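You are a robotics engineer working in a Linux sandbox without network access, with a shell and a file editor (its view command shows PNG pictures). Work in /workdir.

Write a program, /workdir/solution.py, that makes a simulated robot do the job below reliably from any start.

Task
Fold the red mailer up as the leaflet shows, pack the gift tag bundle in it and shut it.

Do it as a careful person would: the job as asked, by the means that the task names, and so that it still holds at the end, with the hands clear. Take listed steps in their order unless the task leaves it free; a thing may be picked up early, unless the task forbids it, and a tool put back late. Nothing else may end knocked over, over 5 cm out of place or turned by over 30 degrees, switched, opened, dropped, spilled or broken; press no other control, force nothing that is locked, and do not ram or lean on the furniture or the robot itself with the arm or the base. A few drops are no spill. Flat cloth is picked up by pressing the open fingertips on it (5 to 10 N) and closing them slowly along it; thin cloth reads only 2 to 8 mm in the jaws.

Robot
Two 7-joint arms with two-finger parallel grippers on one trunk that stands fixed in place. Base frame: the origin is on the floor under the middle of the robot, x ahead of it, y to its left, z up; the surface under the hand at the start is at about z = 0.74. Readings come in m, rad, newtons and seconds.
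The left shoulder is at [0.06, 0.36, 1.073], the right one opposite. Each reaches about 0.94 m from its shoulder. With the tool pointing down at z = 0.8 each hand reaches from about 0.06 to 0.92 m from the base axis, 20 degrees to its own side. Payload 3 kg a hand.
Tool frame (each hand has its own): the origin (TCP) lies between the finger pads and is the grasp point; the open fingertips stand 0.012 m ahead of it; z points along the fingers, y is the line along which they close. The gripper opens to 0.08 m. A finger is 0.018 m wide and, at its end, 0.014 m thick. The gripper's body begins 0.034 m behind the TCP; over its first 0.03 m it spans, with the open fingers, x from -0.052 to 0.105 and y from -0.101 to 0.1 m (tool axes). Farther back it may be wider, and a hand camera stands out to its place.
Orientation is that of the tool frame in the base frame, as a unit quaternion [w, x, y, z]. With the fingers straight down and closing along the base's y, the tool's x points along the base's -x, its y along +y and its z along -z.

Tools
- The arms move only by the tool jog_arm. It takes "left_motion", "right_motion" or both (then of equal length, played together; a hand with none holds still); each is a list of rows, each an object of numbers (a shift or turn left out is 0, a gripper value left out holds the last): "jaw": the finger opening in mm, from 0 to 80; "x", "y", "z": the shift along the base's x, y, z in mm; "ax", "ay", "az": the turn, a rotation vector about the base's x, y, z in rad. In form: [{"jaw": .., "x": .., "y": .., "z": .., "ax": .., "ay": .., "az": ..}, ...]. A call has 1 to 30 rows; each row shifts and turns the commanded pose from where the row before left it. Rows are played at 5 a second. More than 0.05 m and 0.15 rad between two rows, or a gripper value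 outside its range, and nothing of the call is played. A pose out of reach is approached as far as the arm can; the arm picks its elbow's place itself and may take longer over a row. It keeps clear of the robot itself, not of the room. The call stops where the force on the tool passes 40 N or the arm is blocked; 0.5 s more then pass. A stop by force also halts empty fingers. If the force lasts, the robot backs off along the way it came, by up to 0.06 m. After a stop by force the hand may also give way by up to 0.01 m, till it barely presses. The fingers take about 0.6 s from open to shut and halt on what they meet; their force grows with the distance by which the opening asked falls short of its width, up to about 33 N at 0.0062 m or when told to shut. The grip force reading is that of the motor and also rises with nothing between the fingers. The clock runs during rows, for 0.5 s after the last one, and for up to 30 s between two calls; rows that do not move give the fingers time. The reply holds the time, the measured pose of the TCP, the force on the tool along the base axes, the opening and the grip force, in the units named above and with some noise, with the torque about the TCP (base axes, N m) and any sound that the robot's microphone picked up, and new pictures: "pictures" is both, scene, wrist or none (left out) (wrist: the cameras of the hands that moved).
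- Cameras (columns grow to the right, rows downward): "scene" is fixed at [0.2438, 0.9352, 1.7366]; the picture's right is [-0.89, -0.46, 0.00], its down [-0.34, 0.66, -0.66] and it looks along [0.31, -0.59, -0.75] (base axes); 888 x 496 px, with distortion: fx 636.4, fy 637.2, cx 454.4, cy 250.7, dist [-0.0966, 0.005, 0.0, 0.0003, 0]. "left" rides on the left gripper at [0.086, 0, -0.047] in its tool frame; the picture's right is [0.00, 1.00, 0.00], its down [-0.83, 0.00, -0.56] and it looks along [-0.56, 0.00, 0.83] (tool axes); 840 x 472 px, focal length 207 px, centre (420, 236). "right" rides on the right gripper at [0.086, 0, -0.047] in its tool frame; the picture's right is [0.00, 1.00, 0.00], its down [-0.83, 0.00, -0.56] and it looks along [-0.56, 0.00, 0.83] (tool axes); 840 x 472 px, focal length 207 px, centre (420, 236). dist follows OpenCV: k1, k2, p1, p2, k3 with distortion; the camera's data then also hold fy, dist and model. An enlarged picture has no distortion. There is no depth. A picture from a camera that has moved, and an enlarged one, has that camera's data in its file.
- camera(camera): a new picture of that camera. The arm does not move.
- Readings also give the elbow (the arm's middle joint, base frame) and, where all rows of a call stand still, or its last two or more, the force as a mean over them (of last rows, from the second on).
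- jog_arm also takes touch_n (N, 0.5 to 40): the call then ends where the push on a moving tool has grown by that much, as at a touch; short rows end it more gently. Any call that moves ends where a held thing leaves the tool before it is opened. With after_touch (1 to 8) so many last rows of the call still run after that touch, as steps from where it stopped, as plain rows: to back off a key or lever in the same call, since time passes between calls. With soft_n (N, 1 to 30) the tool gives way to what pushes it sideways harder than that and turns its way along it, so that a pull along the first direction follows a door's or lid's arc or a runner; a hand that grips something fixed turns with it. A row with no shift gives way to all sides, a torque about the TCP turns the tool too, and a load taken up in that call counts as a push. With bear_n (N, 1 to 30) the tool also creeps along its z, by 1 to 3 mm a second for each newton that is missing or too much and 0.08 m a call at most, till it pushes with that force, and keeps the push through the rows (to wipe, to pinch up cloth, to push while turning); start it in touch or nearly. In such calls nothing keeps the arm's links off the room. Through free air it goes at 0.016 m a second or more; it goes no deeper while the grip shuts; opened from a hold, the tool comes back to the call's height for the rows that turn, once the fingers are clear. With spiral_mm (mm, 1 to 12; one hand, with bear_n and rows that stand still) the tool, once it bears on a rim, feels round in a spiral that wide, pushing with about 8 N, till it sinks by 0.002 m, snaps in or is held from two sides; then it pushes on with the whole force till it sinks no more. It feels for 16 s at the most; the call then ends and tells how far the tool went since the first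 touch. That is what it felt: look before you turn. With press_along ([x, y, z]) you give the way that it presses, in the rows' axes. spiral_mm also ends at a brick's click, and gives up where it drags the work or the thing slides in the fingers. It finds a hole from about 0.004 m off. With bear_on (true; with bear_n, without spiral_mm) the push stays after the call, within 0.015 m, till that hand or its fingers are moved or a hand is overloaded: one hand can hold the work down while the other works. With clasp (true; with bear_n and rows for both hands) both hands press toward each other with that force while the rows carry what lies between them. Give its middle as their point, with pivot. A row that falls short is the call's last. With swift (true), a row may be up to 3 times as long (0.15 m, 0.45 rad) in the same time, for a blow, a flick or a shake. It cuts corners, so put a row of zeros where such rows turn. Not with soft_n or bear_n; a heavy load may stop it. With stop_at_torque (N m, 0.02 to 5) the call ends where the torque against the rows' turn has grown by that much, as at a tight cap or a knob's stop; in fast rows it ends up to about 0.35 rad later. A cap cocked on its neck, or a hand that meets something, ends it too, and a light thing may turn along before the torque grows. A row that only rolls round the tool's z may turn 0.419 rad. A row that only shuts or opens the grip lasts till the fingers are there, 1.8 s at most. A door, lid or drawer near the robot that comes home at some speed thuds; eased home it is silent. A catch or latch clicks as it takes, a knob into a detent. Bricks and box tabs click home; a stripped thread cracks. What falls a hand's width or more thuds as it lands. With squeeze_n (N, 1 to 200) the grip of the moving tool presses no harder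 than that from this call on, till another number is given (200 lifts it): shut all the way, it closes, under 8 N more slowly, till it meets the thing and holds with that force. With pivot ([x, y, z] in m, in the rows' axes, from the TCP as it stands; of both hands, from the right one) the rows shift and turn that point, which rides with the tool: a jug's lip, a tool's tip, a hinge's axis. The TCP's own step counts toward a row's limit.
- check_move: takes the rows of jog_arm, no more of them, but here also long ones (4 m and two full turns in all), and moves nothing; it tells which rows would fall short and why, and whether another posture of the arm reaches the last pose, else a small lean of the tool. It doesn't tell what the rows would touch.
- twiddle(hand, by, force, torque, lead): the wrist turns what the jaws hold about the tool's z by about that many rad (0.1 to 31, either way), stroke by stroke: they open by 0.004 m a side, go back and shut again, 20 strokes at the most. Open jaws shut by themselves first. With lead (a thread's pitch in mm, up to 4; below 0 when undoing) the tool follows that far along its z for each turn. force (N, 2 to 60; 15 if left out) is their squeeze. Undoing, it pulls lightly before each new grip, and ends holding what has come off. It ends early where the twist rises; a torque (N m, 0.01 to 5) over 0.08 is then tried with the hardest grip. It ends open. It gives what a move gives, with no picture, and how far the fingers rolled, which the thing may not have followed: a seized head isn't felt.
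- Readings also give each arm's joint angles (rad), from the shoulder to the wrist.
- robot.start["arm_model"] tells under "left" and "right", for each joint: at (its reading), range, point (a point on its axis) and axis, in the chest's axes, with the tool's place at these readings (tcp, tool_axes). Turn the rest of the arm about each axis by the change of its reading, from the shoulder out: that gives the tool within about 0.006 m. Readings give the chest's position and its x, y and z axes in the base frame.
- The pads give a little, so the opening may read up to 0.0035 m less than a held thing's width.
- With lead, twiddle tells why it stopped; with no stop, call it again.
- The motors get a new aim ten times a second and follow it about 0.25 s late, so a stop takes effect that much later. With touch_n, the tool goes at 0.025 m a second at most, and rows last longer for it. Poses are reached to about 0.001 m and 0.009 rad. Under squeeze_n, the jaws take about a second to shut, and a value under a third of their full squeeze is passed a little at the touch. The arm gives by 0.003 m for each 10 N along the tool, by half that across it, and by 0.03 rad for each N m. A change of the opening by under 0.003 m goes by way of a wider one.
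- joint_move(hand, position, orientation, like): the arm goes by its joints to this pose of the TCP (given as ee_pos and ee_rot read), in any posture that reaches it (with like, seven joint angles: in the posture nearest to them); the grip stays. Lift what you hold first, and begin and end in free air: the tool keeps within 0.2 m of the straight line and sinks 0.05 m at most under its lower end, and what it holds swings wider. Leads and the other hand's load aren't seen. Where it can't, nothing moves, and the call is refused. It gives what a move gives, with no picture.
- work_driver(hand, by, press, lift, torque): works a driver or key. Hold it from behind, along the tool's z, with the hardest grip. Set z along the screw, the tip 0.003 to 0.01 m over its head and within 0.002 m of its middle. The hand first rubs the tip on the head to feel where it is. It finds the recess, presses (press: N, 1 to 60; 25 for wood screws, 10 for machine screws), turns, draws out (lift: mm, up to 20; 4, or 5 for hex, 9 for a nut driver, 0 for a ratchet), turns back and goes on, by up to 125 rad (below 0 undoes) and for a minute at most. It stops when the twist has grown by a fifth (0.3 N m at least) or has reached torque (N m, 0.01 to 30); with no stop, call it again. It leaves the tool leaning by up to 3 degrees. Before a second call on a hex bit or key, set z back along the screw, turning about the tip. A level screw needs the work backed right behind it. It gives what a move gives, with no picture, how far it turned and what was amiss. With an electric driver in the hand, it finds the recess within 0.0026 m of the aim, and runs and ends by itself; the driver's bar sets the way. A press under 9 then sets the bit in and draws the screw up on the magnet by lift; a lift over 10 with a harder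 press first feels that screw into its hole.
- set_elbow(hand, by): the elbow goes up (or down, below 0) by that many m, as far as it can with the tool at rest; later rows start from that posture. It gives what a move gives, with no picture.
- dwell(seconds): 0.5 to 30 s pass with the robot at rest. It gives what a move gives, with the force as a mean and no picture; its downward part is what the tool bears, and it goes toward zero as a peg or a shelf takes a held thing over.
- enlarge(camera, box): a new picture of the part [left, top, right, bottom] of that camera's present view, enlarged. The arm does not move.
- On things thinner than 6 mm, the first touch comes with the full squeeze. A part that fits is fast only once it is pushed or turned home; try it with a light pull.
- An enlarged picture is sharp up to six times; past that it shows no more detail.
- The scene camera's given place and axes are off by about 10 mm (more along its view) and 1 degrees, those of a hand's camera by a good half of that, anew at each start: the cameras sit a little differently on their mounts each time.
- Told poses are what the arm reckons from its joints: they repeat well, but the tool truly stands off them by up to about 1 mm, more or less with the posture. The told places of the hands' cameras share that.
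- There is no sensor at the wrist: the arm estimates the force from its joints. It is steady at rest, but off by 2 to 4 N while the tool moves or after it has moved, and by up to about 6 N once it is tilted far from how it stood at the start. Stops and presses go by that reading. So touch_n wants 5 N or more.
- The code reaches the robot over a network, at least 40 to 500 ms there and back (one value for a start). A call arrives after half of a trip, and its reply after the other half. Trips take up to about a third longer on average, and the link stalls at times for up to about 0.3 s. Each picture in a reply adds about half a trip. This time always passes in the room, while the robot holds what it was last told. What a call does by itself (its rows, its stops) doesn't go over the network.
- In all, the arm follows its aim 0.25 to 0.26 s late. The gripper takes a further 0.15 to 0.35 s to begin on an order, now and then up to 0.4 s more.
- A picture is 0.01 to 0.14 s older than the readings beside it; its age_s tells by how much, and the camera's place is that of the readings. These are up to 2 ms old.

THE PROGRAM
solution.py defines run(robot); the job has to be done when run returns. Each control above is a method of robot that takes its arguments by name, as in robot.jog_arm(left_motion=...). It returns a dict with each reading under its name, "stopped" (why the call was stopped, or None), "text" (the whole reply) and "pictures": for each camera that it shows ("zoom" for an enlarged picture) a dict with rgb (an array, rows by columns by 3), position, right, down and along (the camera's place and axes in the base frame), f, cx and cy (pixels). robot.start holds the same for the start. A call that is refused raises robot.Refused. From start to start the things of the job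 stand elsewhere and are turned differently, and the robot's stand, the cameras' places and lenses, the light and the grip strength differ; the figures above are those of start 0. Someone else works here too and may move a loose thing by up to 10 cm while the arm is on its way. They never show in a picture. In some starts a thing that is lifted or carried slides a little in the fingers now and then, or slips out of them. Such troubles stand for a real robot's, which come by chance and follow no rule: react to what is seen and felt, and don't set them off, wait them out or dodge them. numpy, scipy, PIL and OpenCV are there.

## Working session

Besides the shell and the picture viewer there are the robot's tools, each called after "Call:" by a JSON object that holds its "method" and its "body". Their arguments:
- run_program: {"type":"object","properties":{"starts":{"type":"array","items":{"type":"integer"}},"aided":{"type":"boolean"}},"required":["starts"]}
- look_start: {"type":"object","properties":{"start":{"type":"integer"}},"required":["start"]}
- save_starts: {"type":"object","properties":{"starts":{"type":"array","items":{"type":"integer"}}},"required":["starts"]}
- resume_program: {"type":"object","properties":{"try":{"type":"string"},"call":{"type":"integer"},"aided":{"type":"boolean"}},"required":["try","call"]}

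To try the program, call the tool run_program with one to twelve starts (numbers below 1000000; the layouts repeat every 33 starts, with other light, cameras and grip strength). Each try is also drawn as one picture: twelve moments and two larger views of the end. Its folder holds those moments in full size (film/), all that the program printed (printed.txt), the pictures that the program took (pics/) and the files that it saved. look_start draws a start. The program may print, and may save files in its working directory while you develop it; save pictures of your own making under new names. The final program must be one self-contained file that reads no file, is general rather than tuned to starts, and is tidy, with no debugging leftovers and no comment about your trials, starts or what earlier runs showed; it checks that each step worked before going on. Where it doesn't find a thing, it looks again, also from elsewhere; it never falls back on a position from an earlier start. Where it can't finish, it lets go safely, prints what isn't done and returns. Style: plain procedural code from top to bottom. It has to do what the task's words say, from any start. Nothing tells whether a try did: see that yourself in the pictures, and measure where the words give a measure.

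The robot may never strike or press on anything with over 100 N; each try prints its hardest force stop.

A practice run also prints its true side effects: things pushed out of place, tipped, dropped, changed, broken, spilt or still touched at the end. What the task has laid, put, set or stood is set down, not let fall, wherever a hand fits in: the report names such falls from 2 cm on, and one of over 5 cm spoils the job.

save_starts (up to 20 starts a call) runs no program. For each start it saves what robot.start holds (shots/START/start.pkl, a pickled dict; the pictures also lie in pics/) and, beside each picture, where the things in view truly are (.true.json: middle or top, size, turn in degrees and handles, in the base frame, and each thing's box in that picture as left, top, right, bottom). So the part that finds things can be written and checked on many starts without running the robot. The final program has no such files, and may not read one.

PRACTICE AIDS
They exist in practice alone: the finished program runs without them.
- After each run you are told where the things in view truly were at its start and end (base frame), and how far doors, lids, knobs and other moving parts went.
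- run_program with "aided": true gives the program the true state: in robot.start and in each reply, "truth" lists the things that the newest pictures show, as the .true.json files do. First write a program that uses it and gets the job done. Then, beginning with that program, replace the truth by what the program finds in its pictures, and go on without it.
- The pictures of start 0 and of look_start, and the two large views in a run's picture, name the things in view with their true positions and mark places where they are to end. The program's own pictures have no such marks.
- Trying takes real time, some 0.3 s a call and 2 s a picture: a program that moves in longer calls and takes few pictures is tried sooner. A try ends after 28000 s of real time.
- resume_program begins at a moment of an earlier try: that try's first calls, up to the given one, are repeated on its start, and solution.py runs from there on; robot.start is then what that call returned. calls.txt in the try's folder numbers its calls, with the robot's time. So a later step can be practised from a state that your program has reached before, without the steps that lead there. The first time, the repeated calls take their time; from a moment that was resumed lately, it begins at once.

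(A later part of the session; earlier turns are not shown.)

Call:
{"method": "resume_program", "body": {"try": "050_start32", "call": 112, "aided": true}}

```text
start 32: the program ran to its end; ended at 633 s after 182 calls; force stops 0; side effects: none; picture: runs/053_start32/film.png
truly, at the start (base frame, m): red mailer middle [0.707, 0.117, 0.741], turned 25.0 degrees; gift tag bundle middle [0.839, -0.082, 0.751], turned 45.0 degrees; red mailer inside top [0.706, 0.121, 0.742], turned 25.0 degrees; red mailer left lid wing middle [0.554, 0.22, 0.741], turned to 0.0 degrees (shut 90.0, open 0.0); red mailer tuck flap middle [0.61, 0.326, 0.741], turned to -0.0 degrees (shut 90.0, open 0.0); red mailer left back ear middle [0.578, 0.142, 0.741], turned to 0.0 degrees (shut 90.0, open 0.0); red mailer lid middle [0.642, 0.258, 0.741], turned to -0.0 degrees (shut 90.0, open 0.0); red mailer back wall middle [0.674, 0.188, 0.741], turned to -0.0 degrees (shut 90.0, open 0.0); red mailer left front ear middle [0.643, 0.002, 0.741], turned to -0.0 degrees (shut 90.0, open 0.0); red mailer left inner wall middle [0.558, 0.047, 0.741], turned to -0.0 degrees (shut 90.0, open 0.0); red mailer left wall top middle [0.582, 0.059, 0.741], turned to -0.0 degrees (shut 90.0, open 0.0); red mailer left outer wall middle [0.607, 0.07, 0.741], turned to -0.0 degrees (shut 90.0, open 0.0); red mailer right lid wing middle [0.728, 0.301, 0.741], turned to 0.0 degrees (shut 90.0, open 0.0); reindeer hind leg middle [0.752, -0.49, 0.754], turned -90.0 degrees
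truly, at the end (base frame, m): red mailer middle [0.669, 0.097, 0.741], turned 7.0 degrees; gift tag bundle middle [0.608, -0.245, 0.751], turned 0.0 degrees; red mailer inside top [0.668, 0.1, 0.742], turned 7.0 degrees; red mailer front wall middle [0.675, 0.043, 0.766], turned to 89.5 degrees (shut 90.0, open 0.0); red mailer right front ear middle [0.779, 0.043, 0.764], turned to -31.2 degrees (shut 90.0, open 0.0); red mailer right outer wall middle [0.779, 0.109, 0.741], turned to 0.3 degrees (shut 90.0, open 0.0); red mailer right wall top middle [0.806, 0.112, 0.741], turned to 0.2 degrees (shut 90.0, open 0.0); red mailer left front ear middle [0.573, 0.02, 0.764], turned to -29.9 degrees (shut 90.0, open 0.0); red mailer back wall middle [0.66, 0.175, 0.741], turned to 0.0 degrees (shut 90.0, open 0.0); red mailer right inner wall middle [0.833, 0.115, 0.742], turned to 0.1 degrees (shut 90.0, open 0.0); red mailer right back ear middle [0.766, 0.185, 0.741], turned to 0.5 degrees (shut 90.0, open 0.0); red mailer left outer wall middle [0.559, 0.084, 0.741], turned to 0.0 degrees (shut 90.0, open 0.0); red mailer left wall top middle [0.531, 0.081, 0.741], turned to -0.1 degrees (shut 90.0, open 0.0); red mailer left back ear middle [0.554, 0.161, 0.741], turned to 0.3 degrees (shut 90.0, open 0.0); red mailer left inner wall middle [0.505, 0.078, 0.741], turned to 0.0 degrees (shut 90.0, open 0.0); red mailer lid middle [0.651, 0.251, 0.741], turned to 0.1 degrees (shut 90.0, open 0.0)
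truly, parts that move: red mailer left lid wing turns from 90 (shut) to 0 (open) degrees: 0 at the start, 0 to 0 on the way, 0 at the end; red mailer tuck flap turns from 90 (shut) to 0 (open) degrees: -0 at the start, -0 to -0 on the way, -0 at the end; red mailer left back ear turns from 90 (shut) to 0 (open) degrees: 0 at the start, 0 to 0.4 on the way, 0.3 at the end; red mailer lid turns from 90 (shut) to 0 (open) degrees: -0 at the start, -0.1 to 0.3 on the way, 0.1 at the end; red mailer back wall turns from 90 (shut) to 0 (open) degrees: -0 at the start, -0.2 to 0.5 on the way, 0 at the end; red mailer left front ear turns from 90 (shut) to 0 (open) degrees: -0 at the start, -31.9 to -0 on the way, -29.9 at the end; red mailer left inner wall turns from 90 (shut) to 0 (open) degrees: -0 at the start, -0 to 0.3 on the way, 0 at the end; red mailer left wall top turns from 90 (shut) to 0 (open) degrees: -0 at the start, -0.1 to 0.3 on the way, -0.1 at the end
```

```bash
cd /workdir; d=$(ls -d runs/*|tail -1); grep '^\*' $d/log.txt | cut -c1-200
```

```text
* A stuck 0 of 16 [1.8 1.8 1.8 1.8 1.7 1.8 1.8 1.8 1.8 1.8 1.8 1.8 1.8 1.8 1.8 1.8] lag [-0.1 -0.4 0.0]
* D stuck 0 of 12 [1.8 1.8 1.8 1.8 1.8 1.8 1.8 1.8 1.8 1.8 1.8 1.8] lag [-0.1 -1.0 0.0]
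*  > right hand out of reach, approached as far as the arm can: row 3 (row 3: the arm is stretched; short by 0.012 m and 0.105 rad)
* B stuck 0 of 20 [1.8 1.7 1.7 1.7 1.7 1.7 1.7 1.7 1.7 1.7 1.7 1.7 1.7 1.7 1.7 1.7 1.7 1.8 1.7 1.7] lag [8.6 -2.0 -7.0]
* E stuck 0 of 12 [1.8 1.8 1.8 1.8 1.7 1.7 1.7 1.7 1.7 1.7 1.7 1.7] lag [7.7 -1.5 -6.0]
```

```bash
cd /workdir && grep -v "None None" runs/038_start15/log.txt | grep -B24 -m1 click | cut -c1-200; grep -n "def lock_side_wall" -B26 -A32 dev/old/c_steps.py | grep -v "say(" | cut -c1-190
```

```text
start #147 t=272 L[-82.6 -11.5 24.3] f[1 -0 2] R[53.5 -52.8 26.3] f[2 -2 6] w1.8 | bwa=81 fwa=90 l=-11 lfe=89 liwa=100 lowa=89 lwat=70 rbe=77 rfe=82 [-0.1 1.0 1.0] y0 t0
z8 #149 t=275 L[-82.8 -12.1 7.7] f[1 -1 2] R[53.4 -52.8 26.3] f[2 -1 6] w1.8 | bwa=82 fwa=90 l=-11 lfe=90 liwa=109 lowa=90 lwat=66 rbe=77 rfe=82 [-0.1 1.0 1.0] y0 t0
down #150 t=276 L[-82.6 -11.7 6.9] f[0 0 13] R[53.5 -52.9 26.3] f[2 -0 6] w1.8 | bwa=82 fwa=90 l=-11 lfe=90 liwa=103 lowa=89 lwat=72 rbe=77 rfe=82 [-0.1 1.0 1.0] y0 t0
light #151 t=278 L[-84.0 -11.8 6.8] f[2 1 11] w6.3 R[53.4 -52.9 26.3] f[2 0 5] w1.8 | bwa=83 fwa=90 l=-11 lfe=90 liwa=106 lowa=90 lwat=74 rbe=77 rfe=82 [-0.1 1.0 1.0] y0 t0
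['arm_model', 'chest axes', 'chest position', "left joints allow a turn about the tool's z of", 'left_ee_pos', 'left_ee_rot', 'left_elbow', 'left_grip_force', 'left_joint angles', 'left_mean force', '
let go #153 t=281 L[-84.0 -11.8 6.8] f[-0 -0 11] w6.3 R[53.2 -54.4 63.4] f[1 -0 -1] | bwa=83 fwa=90 l=-11 lfe=90 liwa=106 lowa=90 lwat=75 rbe=77 rfe=82 [-0.1 0.0 1.0] y0 t0
over #154 t=284 L[-84.1 -12.1 6.7] f[-0 -1 13] w6.3 R[55.1 103.8 169.9] f[1 -1 -1] | bwa=83 fwa=90 l=-11 lfe=90 liwa=105 lowa=90 lwat=75 rbe=77 rfe=82 [-0.1 0.0 1.0] y0 t0
pull #155 t=285 L[-84.1 -12.2 6.7] f[0 -1 12] w6.3 R[54.9 58.8 169.1] f[1 1 0] | bwa=83 fwa=90 l=-9 lfe=90 liwa=105 lowa=90 lwat=75 rbe=77 rfe=82 [-0.1 0.0 1.0] y0 t0
pull #156 t=286 L[-84.1 -12.2 6.7] f[0 -0 11] w6.3 R[54.7 38.3 169.2] f[1 -1 -1] | bwa=88 fwa=90 l=-7 lfe=90 liwa=105 lowa=90 lwat=76 rbe=77 rfe=82 [-0.1 0.0 1.0] y0 t0
pull #157 t=287 L[-84.1 -12.2 6.7] f[0 -1 12] w6.3 R[55.0 18.1 169.2] f[2 -0 -0] | bwa=92 fwa=90 l=-4 lfe=90 liwa=105 lowa=90 lwat=76 rbe=77 rfe=82 [-0.1 0.0 1.0] y0 t0
pull #158 t=288 L[-84.1 -12.2 6.7] f[0 -0 12] w6.3 R[55.0 3.7 168.5] f[1 -2 -1] | bwa=92 fwa=90 l=3 lfe=90 liwa=104 lowa=90 lwat=76 rbe=77 rfe=82 [-0.1 0.0 1.0] y0 t0
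down #159 t=289 L[-84.0 -12.2 6.6] f[1 -1 18] w6.3 R[54.9 3.3 168.8] f[0 -1 0] | bwa=92 fwa=90 l=3 lfe=90 liwa=104 lowa=90 lwat=76 rbe=77 rfe=82 [-0.1 0.0 1.0] y0 t0
down #160 t=290 L[-84.2 -12.1 5.8] f[-1 -1 23] w6.3 R[54.8 3.3 168.9] f[0 -0 -0] | bwa=92 fwa=90 l=4 lfe=90 liwa=95 lowa=90 lwat=86 rbe=77 rfe=82 [-0.1 0.0 1.0] y0 t0
   > heard: click, click
213-    """Rock the mailer to start the side flap, swing that up, then over and into its slots."""
214-    hand, holder = hands_for(side)
215-    heard.clear()
216-    grip, crease = aim[holder], place(box, (85.85 * side, 0, 0.8))
217-
218-    def rocked(angle):
219-        rot = turn('z', box[2]) @ turn('y', side * angle) @ turn('z', -box[2])
220-        return crease + rot @ (grip[0] - crease) - [0, 0, angle / 12], rot @ grip[1], None
221-
222-    def at(u, z, az=0, lean=30, jaw=0):
223-        return mirrored(box, side, (u, -12, z), az, lean, spot=(0, jaw / 2 + 7, 12), jaw=jaw)
224-    travel(robot, {hand: at(290, 18)}, 120)
225-    for part in ((7, 15, 25, 35, 45, 55, 62), (45, 30, 15, 2)): #dev
228-    move(robot, {holder: [bear_down(holder, 3)]}, step=4)
230-    for part in ([at(178, 20)], [at(168, 38)], [at(154, 56)], [at(137, 71)], [at(118, 79, -15, 30, 20)], [at(97, 80, -25, 30, 46)], [at(81, 77, -35, 28, 46)], [at(66, 70, -55, 22, 46)], 
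231-                 [at(50, 54, -90, 5, 46)], [at(48, 42, -90, 5, 46)], [at(48, 34, -90, 5, 46)]): #dev
233-    snap(robot, 'over', at=(60 * side, 0, 30), half=60) #dev
234-    for jaw, z in ((35, 32), (35, 24), (32, 17), (27, 12), (20, 13), (13, 14), (0, 15)):
236-    move(robot, {holder: [bear_down(holder, -3)]})
237-
238-
239:def lock_side_wall(robot, box, side, first):
240-    """Press the ridge down with the palm, the wall between the pads, until both tabs click."""
241-    hand, holder = hands_for(side)
242-
243-    def astride(z, jaw):
244-        return mirrored(box, side, (83.6, -12, z), -90, 0, jaw=jaw)
245-
246-    def lid(u, v, z):
247-        return mirrored(box, -side, (u, v, z), 0, 40, jaw=80)
248-
249-    def persist(points, **options):
250-        return move(robot, {hand: points}, **options) or move(robot, {hand: points}, **options)
252-    persist([astride(8, 10)], step=4)
255-    if first:
256-        let_go(robot, holder)
257-        move(robot, {holder: [lid(90, -40, 120), lid(70, 0, 225), lid(55, 105, 225), lid(55, 105, 172)]})
259-    for _ in range(6):
260-        if heard.count('click') >= 2 or now[hand + '_wrist_force'][2] > 31:
261-            break
263-    if first:
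264-        move(robot, {holder: [lid(55, 60, 172), lid(55, 60, 230)]})
265-    else:
266-        let_go(robot, holder)
267-    persist([astride(8, 24)] * 3, squeeze_n=200)
269-    return heard.count('click') >= 2
270-
271-
```

```bash
cd /workdir && grep -c lwat runs/03[0-9]*/log.txt | tr '\n' ' '; for r in 034 035; do echo $r; grep lwat runs/${r}_start15/log.txt | grep -v "lwat=-\?[0-9] " | sed -E 's/ (fwa|l|rbe|rfe|tf|rwat|riwa)=-?[0-9]+//g; s/R\[[^|]*//' | cut -c1-130 | head -30; done
```

```text
runs/030_start15/log.txt:20 runs/031_start15/log.txt:19 runs/032_start15/log.txt:5 runs/033_start15/log.txt:12 runs/034_start15/log.txt:0 runs/035_start15/log.txt:0 runs/036_start15/log.txt:20 runs/037_start15/log.txt:13 runs/038_start15/log.txt:18 runs/039_start15/log.txt:31 034
035
```

```bash
cd /workdir && for r in 030 031 036 037; do echo $r; grep lwat runs/${r}_start15/log.txt | grep -v "lwat=-\?[0-9] " | sed -E 's/ (fwa|l|rbe|rfe|tf|rwat|riwa|lfe)=-?[0-9]+//g; s/R\[[^|]*//; s/ t=[0-9]+//; s/ \[[^]]*\] y.*//' | cut -c1-130 | head -22; done; echo; grep -B14 -m1 'hem #195' runs/040_start15/log.txt runs/039_start15/log.txt -h | sed -E 's/ (fwa|l|lbe|lfe|tf|lwat|liwa|lowa)=-?[0-9]+//g; s/L\[[^R]*//; s/ t=[0-9]+//; s/ \[[^]]*\] y.*//' | cut -c1-130
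```

```text
030
  side #128 L[-176.9 -4.4 19.7] f[-10 0 2] w0.0 | bwa=77 lbe=75 liwa=24 lwat=19 rowa=1
  side #129 L[-166.7 -5.3 37.9] f[-3 1 -1] w0.0 | bwa=76 lbe=75 liwa=23 lowa=10 lwat=24
  side #130 L[-154.7 -5.3 56.7] f[-3 -1 -0] w0.0 | bwa=76 lbe=75 liwa=22 lowa=10 lwat=46
  side #131 L[-137.2 -5.0 71.8] f[-1 0 -0] w0.0 | bwa=76 lbe=75 liwa=8 lowa=8 lwat=19
  side #132 L[-123.4 4.6 79.7] f[-1 -1 -0] | bwa=76 lbe=75 liwa=8 lowa=7 lwat=19
  side #133 L[-110.2 14.7 80.9] f[-2 -1 -2] | bwa=76 lbe=75 liwa=8 lowa=7 lwat=19
  side #134 L[-99.2 12.9 76.9] f[-2 -2 1] | bwa=76 lbe=75 liwa=8 lowa=7 lwat=19
  side #135 L[-91.5 5.8 70.4] f[-1 -1 -0] | bwa=76 lbe=75 liwa=8 lowa=7 lwat=19
  side #136 L[-84.2 -3.6 62.1] f[-2 1 1] | bwa=76 lbe=75 liwa=8 lowa=7 lwat=19
  side #137 L[-80.1 -11.8 54.8] f[-3 -1 1] | bwa=76 lbe=75 liwa=8 lowa=7 lwat=19
  side #138 L[-78.0 -12.2 42.5] f[-1 -1 2] | bwa=76 lbe=75 liwa=8 lowa=7 lwat=19
  side #139 L[-78.1 -12.0 34.4] f[0 -3 2] | bwa=76 lbe=75 liwa=8 lowa=7 lwat=19
  hem #142 L[-72.2 -12.1 32.5] f[-2 -2 1] | bwa=76 lbe=75 liwa=8 lowa=9 lwat=19
  hem #143 L[-77.2 -12.5 27.6] f[-2 -1 2] | bwa=76 lbe=75 liwa=8 lowa=9 lwat=19
  hem #144 L[-82.2 -12.4 23.3] f[-1 -1 3] | bwa=76 lbe=75 liwa=8 lowa=9 lwat=19
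  hem #145 L[-82.9 -12.4 22.3] f[1 -1 4] w1.8 | bwa=76 lbe=75 liwa=8 lowa=9 lwat=19
  open #146 L[-83.7 -11.5 22.3] f[-1 -1 4] | bwa=76 lbe=75 liwa=8 lowa=9 lwat=19
  up #147 L[-83.0 -12.7 88.8] f[-1 -1 -0] | bwa=76 lbe=75 liwa=8 lowa=9 lwat=19
end #154 L[-84.1 -11.1 88.4] f[-1 -2 0] | bwa=76 lbe=75 liwa=8 lowa=9 lwat=19
031
  side #130 L[-169.3 -5.3 39.2] f[-7 -1 2] w0.0 | bwa=76 lbe=79 liwa=14 lowa=22 lwat=14
  side #131 L[-154.8 -5.7 56.5] f[-4 0 1] w0.0 | bwa=76 lbe=79 liwa=11 lowa=37 lwat=12
  side #135 L[-98.7 11.9 77.4] f[-3 -1 2] | lbe=91 liwa=13 lowa=90 lwat=18
  side #136 L[-91.3 3.6 69.8] f[-5 -1 4] | bwa=76 lbe=95 liwa=11 lowa=90 lwat=47
  side #137 L[-84.8 -4.9 61.2] f[-2 -1 4] | bwa=77 lbe=98 liwa=13 lowa=90 lwat=67
  side #138 L[-80.2 -12.8 54.5] f[-3 -1 3] | bwa=77 lbe=99 liwa=24 lowa=91 lwat=66
  side #139 L[-78.2 -13.4 42.7] f[-1 -1 3] | bwa=77 lbe=96 liwa=60 lowa=90 lwat=54
  side #140 L[-78.3 -13.0 34.2] f[-1 -1 3] | bwa=78 lbe=93 liwa=73 lowa=90 lwat=53
  hem #143 L[-72.6 -13.0 31.9] f[-2 0 2] | bwa=78 lbe=92 liwa=77 lowa=89 lwat=53
  hem #144 L[-77.1 -12.7 27.6] f[1 0 4] | bwa=78 lbe=91 liwa=96 lowa=90 lwat=50
  hem #145 L[-82.3 -13.0 24.4] f[-1 -1 6] w14.7 | bwa=78 lbe=89 liwa=114 lowa=90 lwat=49
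  hem #146 L[-84.9 -12.8 23.7] f[-2 -0 6] w8.0 | bwa=80 lbe=90 liwa=121 lowa=90 lwat=53
  open #147 L[-85.1 -13.2 23.8] f[-0 -1 3] | bwa=80 lbe=89 liwa=106 lowa=89 lwat=50
  up #148 L[-83.8 -13.0 87.8] f[-1 -1 -1] | lbe=80 liwa=65 lowa=51 lwat=34
end #155 L[-81.6 -10.6 87.8] f[-1 -1 0] | bwa=80 lbe=80 liwa=65 lowa=51 lwat=34
036
  side #137 L[-100.1 12.7 78.0] f[-3 0 1] | bwa=78 lbe=91 liwa=11 lowa=90 lwat=12
  side #138 L[-91.8 5.6 70.9] f[-4 -2 1] | bwa=78 lbe=92 liwa=12 lowa=90 lwat=41
  side #139 L[-84.9 -4.3 62.4] f[-2 -1 2] | bwa=79 lbe=94 liwa=12 lowa=90 lwat=67
  side #140 L[-80.7 -11.9 55.1] f[-4 -1 2] | bwa=80 lbe=98 liwa=14 lowa=90 lwat=74
  side #141 L[-78.5 -11.3 44.1] f[-1 -1 5] | bwa=80 lbe=97 liwa=45 lowa=90 lwat=68
  side #142 L[-78.1 -11.5 35.8] f[-2 -1 3] | bwa=80 lbe=95 liwa=58 lowa=90 lwat=68
  hem #145 L[-72.3 -12.3 33.2] f[-2 -1 2] | bwa=81 lbe=89 liwa=60 lowa=88 lwat=71
  hem #146 L[-77.2 -11.6 27.9] f[1 -1 5] | bwa=81 lbe=89 liwa=79 lowa=88 lwat=70
  hem #147 L[-82.6 -11.4 24.1] f[1 -0 2] | bwa=81 lbe=89 liwa=100 lowa=89 lwat=70
  hem #148 L[-83.7 -11.9 23.2] f[1 -0 2] w5.9 | bwa=82 lbe=90 liwa=110 lowa=90 lwat=71
  open #149 L[-83.7 -11.9 22.4] f[-1 -1 1] | bwa=82 lbe=89 liwa=95 lowa=89 lwat=63
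  up #150 L[-84.3 -11.8 88.7] f[-1 -0 -2] | lbe=81 liwa=57 lowa=51 lwat=39
end #157 L[-84.1 -11.8 88.7] f[-0 -1 2] | bwa=82 lbe=81 liwa=57 lowa=50 lwat=39
037
start #147 L[-82.6 -11.5 24.3] f[1 -0 2] | bwa=81 lbe=89 liwa=100 lowa=89 lwat=70
z14 #148 L[-82.3 -12.4 13.4] f[0 -0 -1] | bwa=82 lbe=90 liwa=107 lowa=90 lwat=67
z8 #149 L[-82.9 -12.4 7.8] f[1 -1 1] | bwa=82 lbe=90 liwa=109 lowa=90 lwat=66
down #150 L[-82.7 -12.3 7.6] f[1 -0 4] | bwa=82 lbe=90 liwa=109 lowa=90 lwat=66
down #151 L[-82.6 -12.0 7.4] f[2 -1 8] | bwa=82 lbe=90 liwa=107 lowa=90 lwat=68
down #152 L[-82.5 -12.0 6.7] f[1 -1 12] | bwa=82 lbe=90 liwa=101 lowa=89 lwat=73
down #153 L[-82.3 -12.0 6.4] f[2 -1 16] | bwa=83 lbe=90 liwa=99 lowa=89 lwat=76
down #154 L[-82.3 -12.0 6.4] f[2 -1 20] | bwa=83 lbe=90 liwa=99 lowa=89 lwat=76
down #155 L[-82.3 -11.9 6.4] f[1 0 25] | bwa=83 lbe=90 liwa=99 lowa=89 lwat=76
j7 #156 L[-82.3 -11.8 6.4] f[-1 -1 25] w9.1 | bwa=83 lbe=90 liwa=101 lowa=90 lwat=75
shut #157 L[-84.0 -11.9 6.5] f[-2 0 25] w5.9 | bwa=83 lbe=90 liwa=103 lowa=90 lwat=78
open #159 L[-84.0 -11.9 6.7] f[-1 -1 -0] | bwa=83 lbe=89 liwa=101 lowa=90 lwat=78
up #160 L[-83.7 -12.5 80.3] f[-2 -1 -1] | lbe=89 liwa=101 lowa=90 lwat=78

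  hem #195 R[70.2 -12.1 32.1] f[0 2 0] | bwa=86 rbe=90 rfe=90 riwa=23 rowa=90 rwat=102
```

```bash
cd /workdir && sed -n '/seen #162/,$p' runs/050_start8/log.txt | sed -E 's/ (fwa|rbe|rfe|tf|rwat|riwa|lfe)=-?[0-9]+//g; s/ t=[0-9]+//' | grep -v "roll_side_wall:\(17\|18\|21\) #17[1-5]" | cut -c1-175;  sed -n '/seen #143/,$p' runs/050_start3/log.txt | sed -E 's/ (fwa|rbe|rfe|tf|rwat|riwa|lfe)=-?[0-9]+//g; s/ t=[0-9]+//' | grep "lock\|:1[3-6]" | cut -c1-175
```

```text
* seen #162 [637.6 15.6 -88.9] sh0.87 err[-0.4 1.4 -0.1] front=92 back=84 lid=-15 flap=5 fe+=71 be+=73 fe-=70 be-=72 | lbe=76
  pinch_front_wall:4 #164 R[52.1 -52.6 27.5] f[1 -1 1] | bwa=82 l=-11 lbe=76 [-0 1 1] y-0 t0
  pinch_front_wall:5 #165 R[52.1 -52.5 27.4] f[1 -1 1] w1.8 | bwa=81 l=-11 lbe=76 [-1 2 1] y-0 t0
  roll_side_wall:13 #167 L[-289.7 -3.9 110.4] f[1 1 2] w0.0 R[51.5 -52.9 31.8] f[-1 -0 1] w1.8 | bwa=77 l=-11 lbe=75 lowa=26 [-2 1 4] y-0 t2
  roll_side_wall:14 #168 L[-289.9 -4.0 110.4] f[1 1 3] w0.0 R[52.0 -52.6 27.5] f[1 -0 1] | bwa=77 l=-11 lbe=75 lowa=25 [-4 2 1] y-0 t0
  roll_side_wall:15 #169 L[-290.0 -4.1 110.4] f[1 1 3] w0.0 R[52.0 -52.6 27.7] f[1 -0 2] w1.8 | bwa=77 l=-11 lbe=75 lowa=23 [-4 2 1] y-0 t0
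  roll_side_wall:16 #170 L[-289.5 -4.3 110.5] f[1 1 3] w0.0 R[52.1 -52.8 27.5] f[0 -1 7] w1.8 | bwa=77 l=-11 lbe=75 lowa=23 [-4 2 1] y-0 t0
  roll_side_wall:21 #176 L[-73.4 -11.0 18.1] f[-5 1 4] R[53.9 -53.0 27.5] f[5 -1 7] w1.8 | bwa=79 lbe=93 liwa=93 lowa=90 lwat=52 [-2 2 1] y-1 t0
  roll_side_wall:21 #177 L[-75.1 -10.4 17.1] f[-2 -1 -1] R[55.2 -52.6 27.7] f[2 0 0] w1.8 | bwa=79 lbe=92 liwa=102 lowa=90 lwat=50 [-0 2 1] y-1 t0
* STOPPED stopped in row 3 (left hand): the held thing left the tool; the commanded pose is now the  [0.58 0.71 -0.14 1.88 0.17 0.56 0.36] [0.60 0.65 -0.12 1.98 1.27 0.59 -2.1
  roll_side_wall:21 #178 L[-73.4 -12.3 13.3] f[-2 2 2] R[54.9 -52.9 27.7] f[2 -1 0] w1.8 | bwa=79 lbe=91 liwa=99 lowa=90 lwat=50 [-1 2 1] y-0 t0
  roll_side_wall:21 #179 L[-77.4 -12.1 13.3] f[-3 4 2] R[55.2 -52.7 28.0] f[3 -1 1] w1.8 | bwa=80 lbe=91 liwa=109 lowa=90 lwat=51 [-0 2 2] y-0 t0
  roll_side_wall:21 #180 L[-81.8 -12.3 13.9] f[-2 2 0] w12.3 R[55.5 -52.6 27.9] f[3 -0 1] w1.8 | bwa=80 lbe=90 liwa=118 lowa=90 lwat=53 [-0 2 3] y-0 t1
  roll_side_wall:21 #181 L[-84.4 -12.4 14.8] f[-4 1 2] w5.9 R[55.5 -52.5 27.9] f[3 1 0] w1.8 | bwa=81 lbe=90 liwa=124 lowa=90 lwat=55 [-0 2 3] y-0 t2
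  roll_side_wall:22 #182 L[-84.5 -12.1 15.6] f[-4 1 2] w5.9 R[55.5 -52.0 29.8] f[3 0 -1] w1.8 | bwa=81 lbe=90 liwa=124 lowa=90 lwat=56 [-0 3 5] y-0 t2
  lock_side_wall:13 #183 L[-83.8 -11.4 15.9] f[-2 1 3] R[54.5 -51.7 30.4] f[2 0 0] w1.8 | bwa=82 lbe=90 liwa=121 lowa=90 lwat=53 [-1 2 2] y-0 t2
  lock_side_wall:14 #184 L[-83.3 -12.0 7.6] f[-3 0 14] R[54.6 -51.9 29.8] f[1 1 -2] w1.8 | bwa=82 lbe=90 liwa=114 lowa=90 lwat=61 [-1 3 2] y-0 t1
  lock_side_wall:15 #185 L[-84.8 -11.8 7.3] f[-4 2 12] w6.3 R[54.9 -51.9 30.0] f[3 0 -2] w1.8 | bwa=82 lbe=90 liwa=116 lowa=90 lwat=64 [-0 3 2] y-0 t1
  lock_side_wall:18 #187 L[-84.2 -12.4 7.2] f[-2 2 13] w6.3 R[54.5 105.2 172.6] f[0 -1 2] | bwa=83 l=-11 lbe=90 liwa=115 lowa=90 lwat=65 [-0 3 1] y-0 t0
  lock_side_wall:19 #188 L[-84.1 -12.4 7.2] f[-1 3 11] w6.3 R[55.2 14.0 172.3] f[1 1 1] | bwa=92 l=-1 lbe=90 liwa=115 lowa=90 lwat=65 [-0 3 1] y-0 t0
  lock_side_wall:23 #189 L[-83.7 -12.5 7.0] f[-2 2 17] w6.3 R[55.2 14.0 171.6] f[1 1 1] | bwa=92 l=-1 lbe=90 liwa=112 lowa=90 lwat=68 [1 3 2] y-0 t0
  lock_side_wall:23 #190 L[-83.8 -12.5 6.7] f[-3 1 20] w6.3 R[55.1 13.8 171.7] f[1 1 1] | bwa=92 lbe=90 liwa=108 lowa=90 lwat=72 [1 3 2] y-0 t1
  lock_side_wall:23 #191 L[-83.9 -12.6 6.5] f[-2 4 24] w6.3 R[55.2 13.8 171.7] f[1 1 1] | bwa=92 lbe=90 liwa=107 lowa=90 lwat=73 [1 3 2] y-0 t1
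  lock_side_wall:23 #192 L[-83.9 -12.6 6.3] f[-3 2 30] w6.3 R[55.2 13.6 171.7] f[1 1 1] | bwa=92 lbe=90 liwa=106 lowa=90 lwat=74 [1 3 2] y-0 t1
  back_out:6 #193 L[-83.6 -12.7 6.6] f[-1 -1 6] R[55.2 14.0 171.5] f[1 0 1] | bwa=92 l=-2 lbe=90 liwa=106 lowa=90 lwat=73 [1 2 2] y-0 t1
  back_out:7 #194 L[-85.6 -17.0 32.0] f[-0 3 2] R[55.1 14.0 171.5] f[1 -0 1] | bwa=92 l=-7 lbe=89 liwa=98 lowa=88 lwat=55 [-13 -3 16] y-2 t5
  back_out:6 #195 L[-85.5 -16.9 31.9] f[0 3 2] R[55.1 13.9 171.5] f[1 -0 1] | bwa=92 l=-7 lbe=89 liwa=98 lowa=88 lwat=55 [-13 -3 16] y-2 t5
  back_out:7 #196 L[-85.6 -16.8 31.9] f[1 3 2] | bwa=91 l=-9 lbe=89 liwa=98 lowa=88 lwat=54 [-12 -5 13] y-1 t13
  back_out:6 #198 L[-85.8 -17.6 198.4] f[-2 3 1] | bwa=84 lbe=83 liwa=69 lowa=52 lwat=40 rlwi=1 rowa=1 [-51 -70 53] y-26 t78
  back_out:7 #199 | l=-8 lbe=83 liwa=69 lowa=52 lwat=40 rlwi=1 rowa=1 [-51 -70 53] y-26 t78
  back_out:6 #200 | l=-8 lbe=83 liwa=69 lowa=52 lwat=40 rlwi=1 rowa=1 [-51 -70 53] y-26 t78
  back_out:7 #201 | bwa=84 lbe=83 liwa=69 lowa=52 lwat=40 rlwi=1 rowa=1 [-51 -70 53] y-26 t78
  roll_side_wall:13 #148 L[-288.6 -5.3 110.2] f[1 -1 0] w0.0 R[50.6 -53.9 31.6] f[0 0 -1] w2.0 | bwa=77 l=-10 lbe=77 lowa=26 [-2 -1 4] y0 t3
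  roll_side_wall:14 #149 L[-288.7 -5.3 110.0] f[1 -1 1] w0.0 R[52.0 -53.4 27.0] f[1 -1 -1] | bwa=77 l=-10 lbe=77 lowa=25 [-3 0 1] y0 t0
  roll_side_wall:15 #150 L[-288.7 -5.2 110.0] f[1 -1 2] w0.0 R[52.0 -53.3 27.1] f[1 -0 -1] w2.0 | bwa=77 l=-10 lbe=77 lowa=23 [-3 0 1] y0 t0
  roll_side_wall:16 #151 L[-288.7 -5.4 110.1] f[1 -1 1] w0.0 R[52.0 -53.3 26.9] f[-0 0 4] w2.0 | bwa=77 l=-10 lbe=77 lowa=21 [-3 0 1] y0 t0
  lock_side_wall:13 #163 L[-83.2 -10.7 14.9] f[-3 -1 -2] R[52.6 -53.7 27.1] f[-0 -2 -0] w2.0 | bwa=82 lbe=90 liwa=122 lowa=90 lwat=51 [-2 0 1] y0 t0
  lock_side_wall:14 #164 L[-83.4 -11.1 7.6] f[-2 -0 13] R[52.4 -53.7 27.1] f[-1 -1 0] w2.0 | bwa=82 lbe=90 liwa=116 lowa=90 lwat=58 [-2 0 1] y0 t0
  lock_side_wall:15 #165 L[-85.2 -11.0 7.2] f[-4 -2 12] w6.1 R[52.6 -53.7 27.1] f[0 -1 -1] w2.0 | bwa=82 lbe=90 liwa=117 lowa=90 lwat=63 [-2 0 1] y0 t0
  lock_side_wall:18 #167 L[-83.9 -11.0 7.1] f[-3 0 11] w6.1 R[54.8 106.0 172.1] f[-1 -2 0] | bwa=82 l=-10 lbe=90 liwa=116 lowa=90 lwat=64 [-1 0 1] y0 t0
  lock_side_wall:19 #168 L[-83.8 -10.9 7.1] f[-4 1 13] w6.1 R[54.4 14.3 171.9] f[-1 0 -1] | bwa=92 l=-2 lbe=90 liwa=116 lowa=90 lwat=64 [0 1 1] y0 t0
  lock_side_wall:23 #169 L[-83.7 -10.9 7.1] f[-3 1 16] w6.1 R[54.5 14.5 172.1] f[-0 0 -1] | bwa=92 l=-2 lbe=90 liwa=116 lowa=90 lwat=64 [0 1 1] y0 t0
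  lock_side_wall:23 #170 L[-83.7 -10.9 6.8] f[-3 0 21] w6.5 R[54.4 14.4 172.2] f[-1 0 -2] | bwa=92 l=-2 lbe=90 liwa=112 lowa=90 lwat=68 [0 1 1] y0 t0
  lock_side_wall:23 #171 L[-83.7 -11.1 6.4] f[-3 1 26] w6.5 R[54.5 14.4 172.2] f[-0 0 -2] | bwa=92 l=-2 lbe=90 liwa=107 lowa=90 lwat=73 [0 1 1] y0 t0
  lock_side_wall:23 #172 L[-83.6 -11.1 6.3] f[-4 0 29] w6.5 R[54.5 14.3 172.3] f[-0 0 -2] | bwa=92 l=-2 lbe=90 liwa=106 lowa=90 lwat=74 [0 1 1] y0 t0
```

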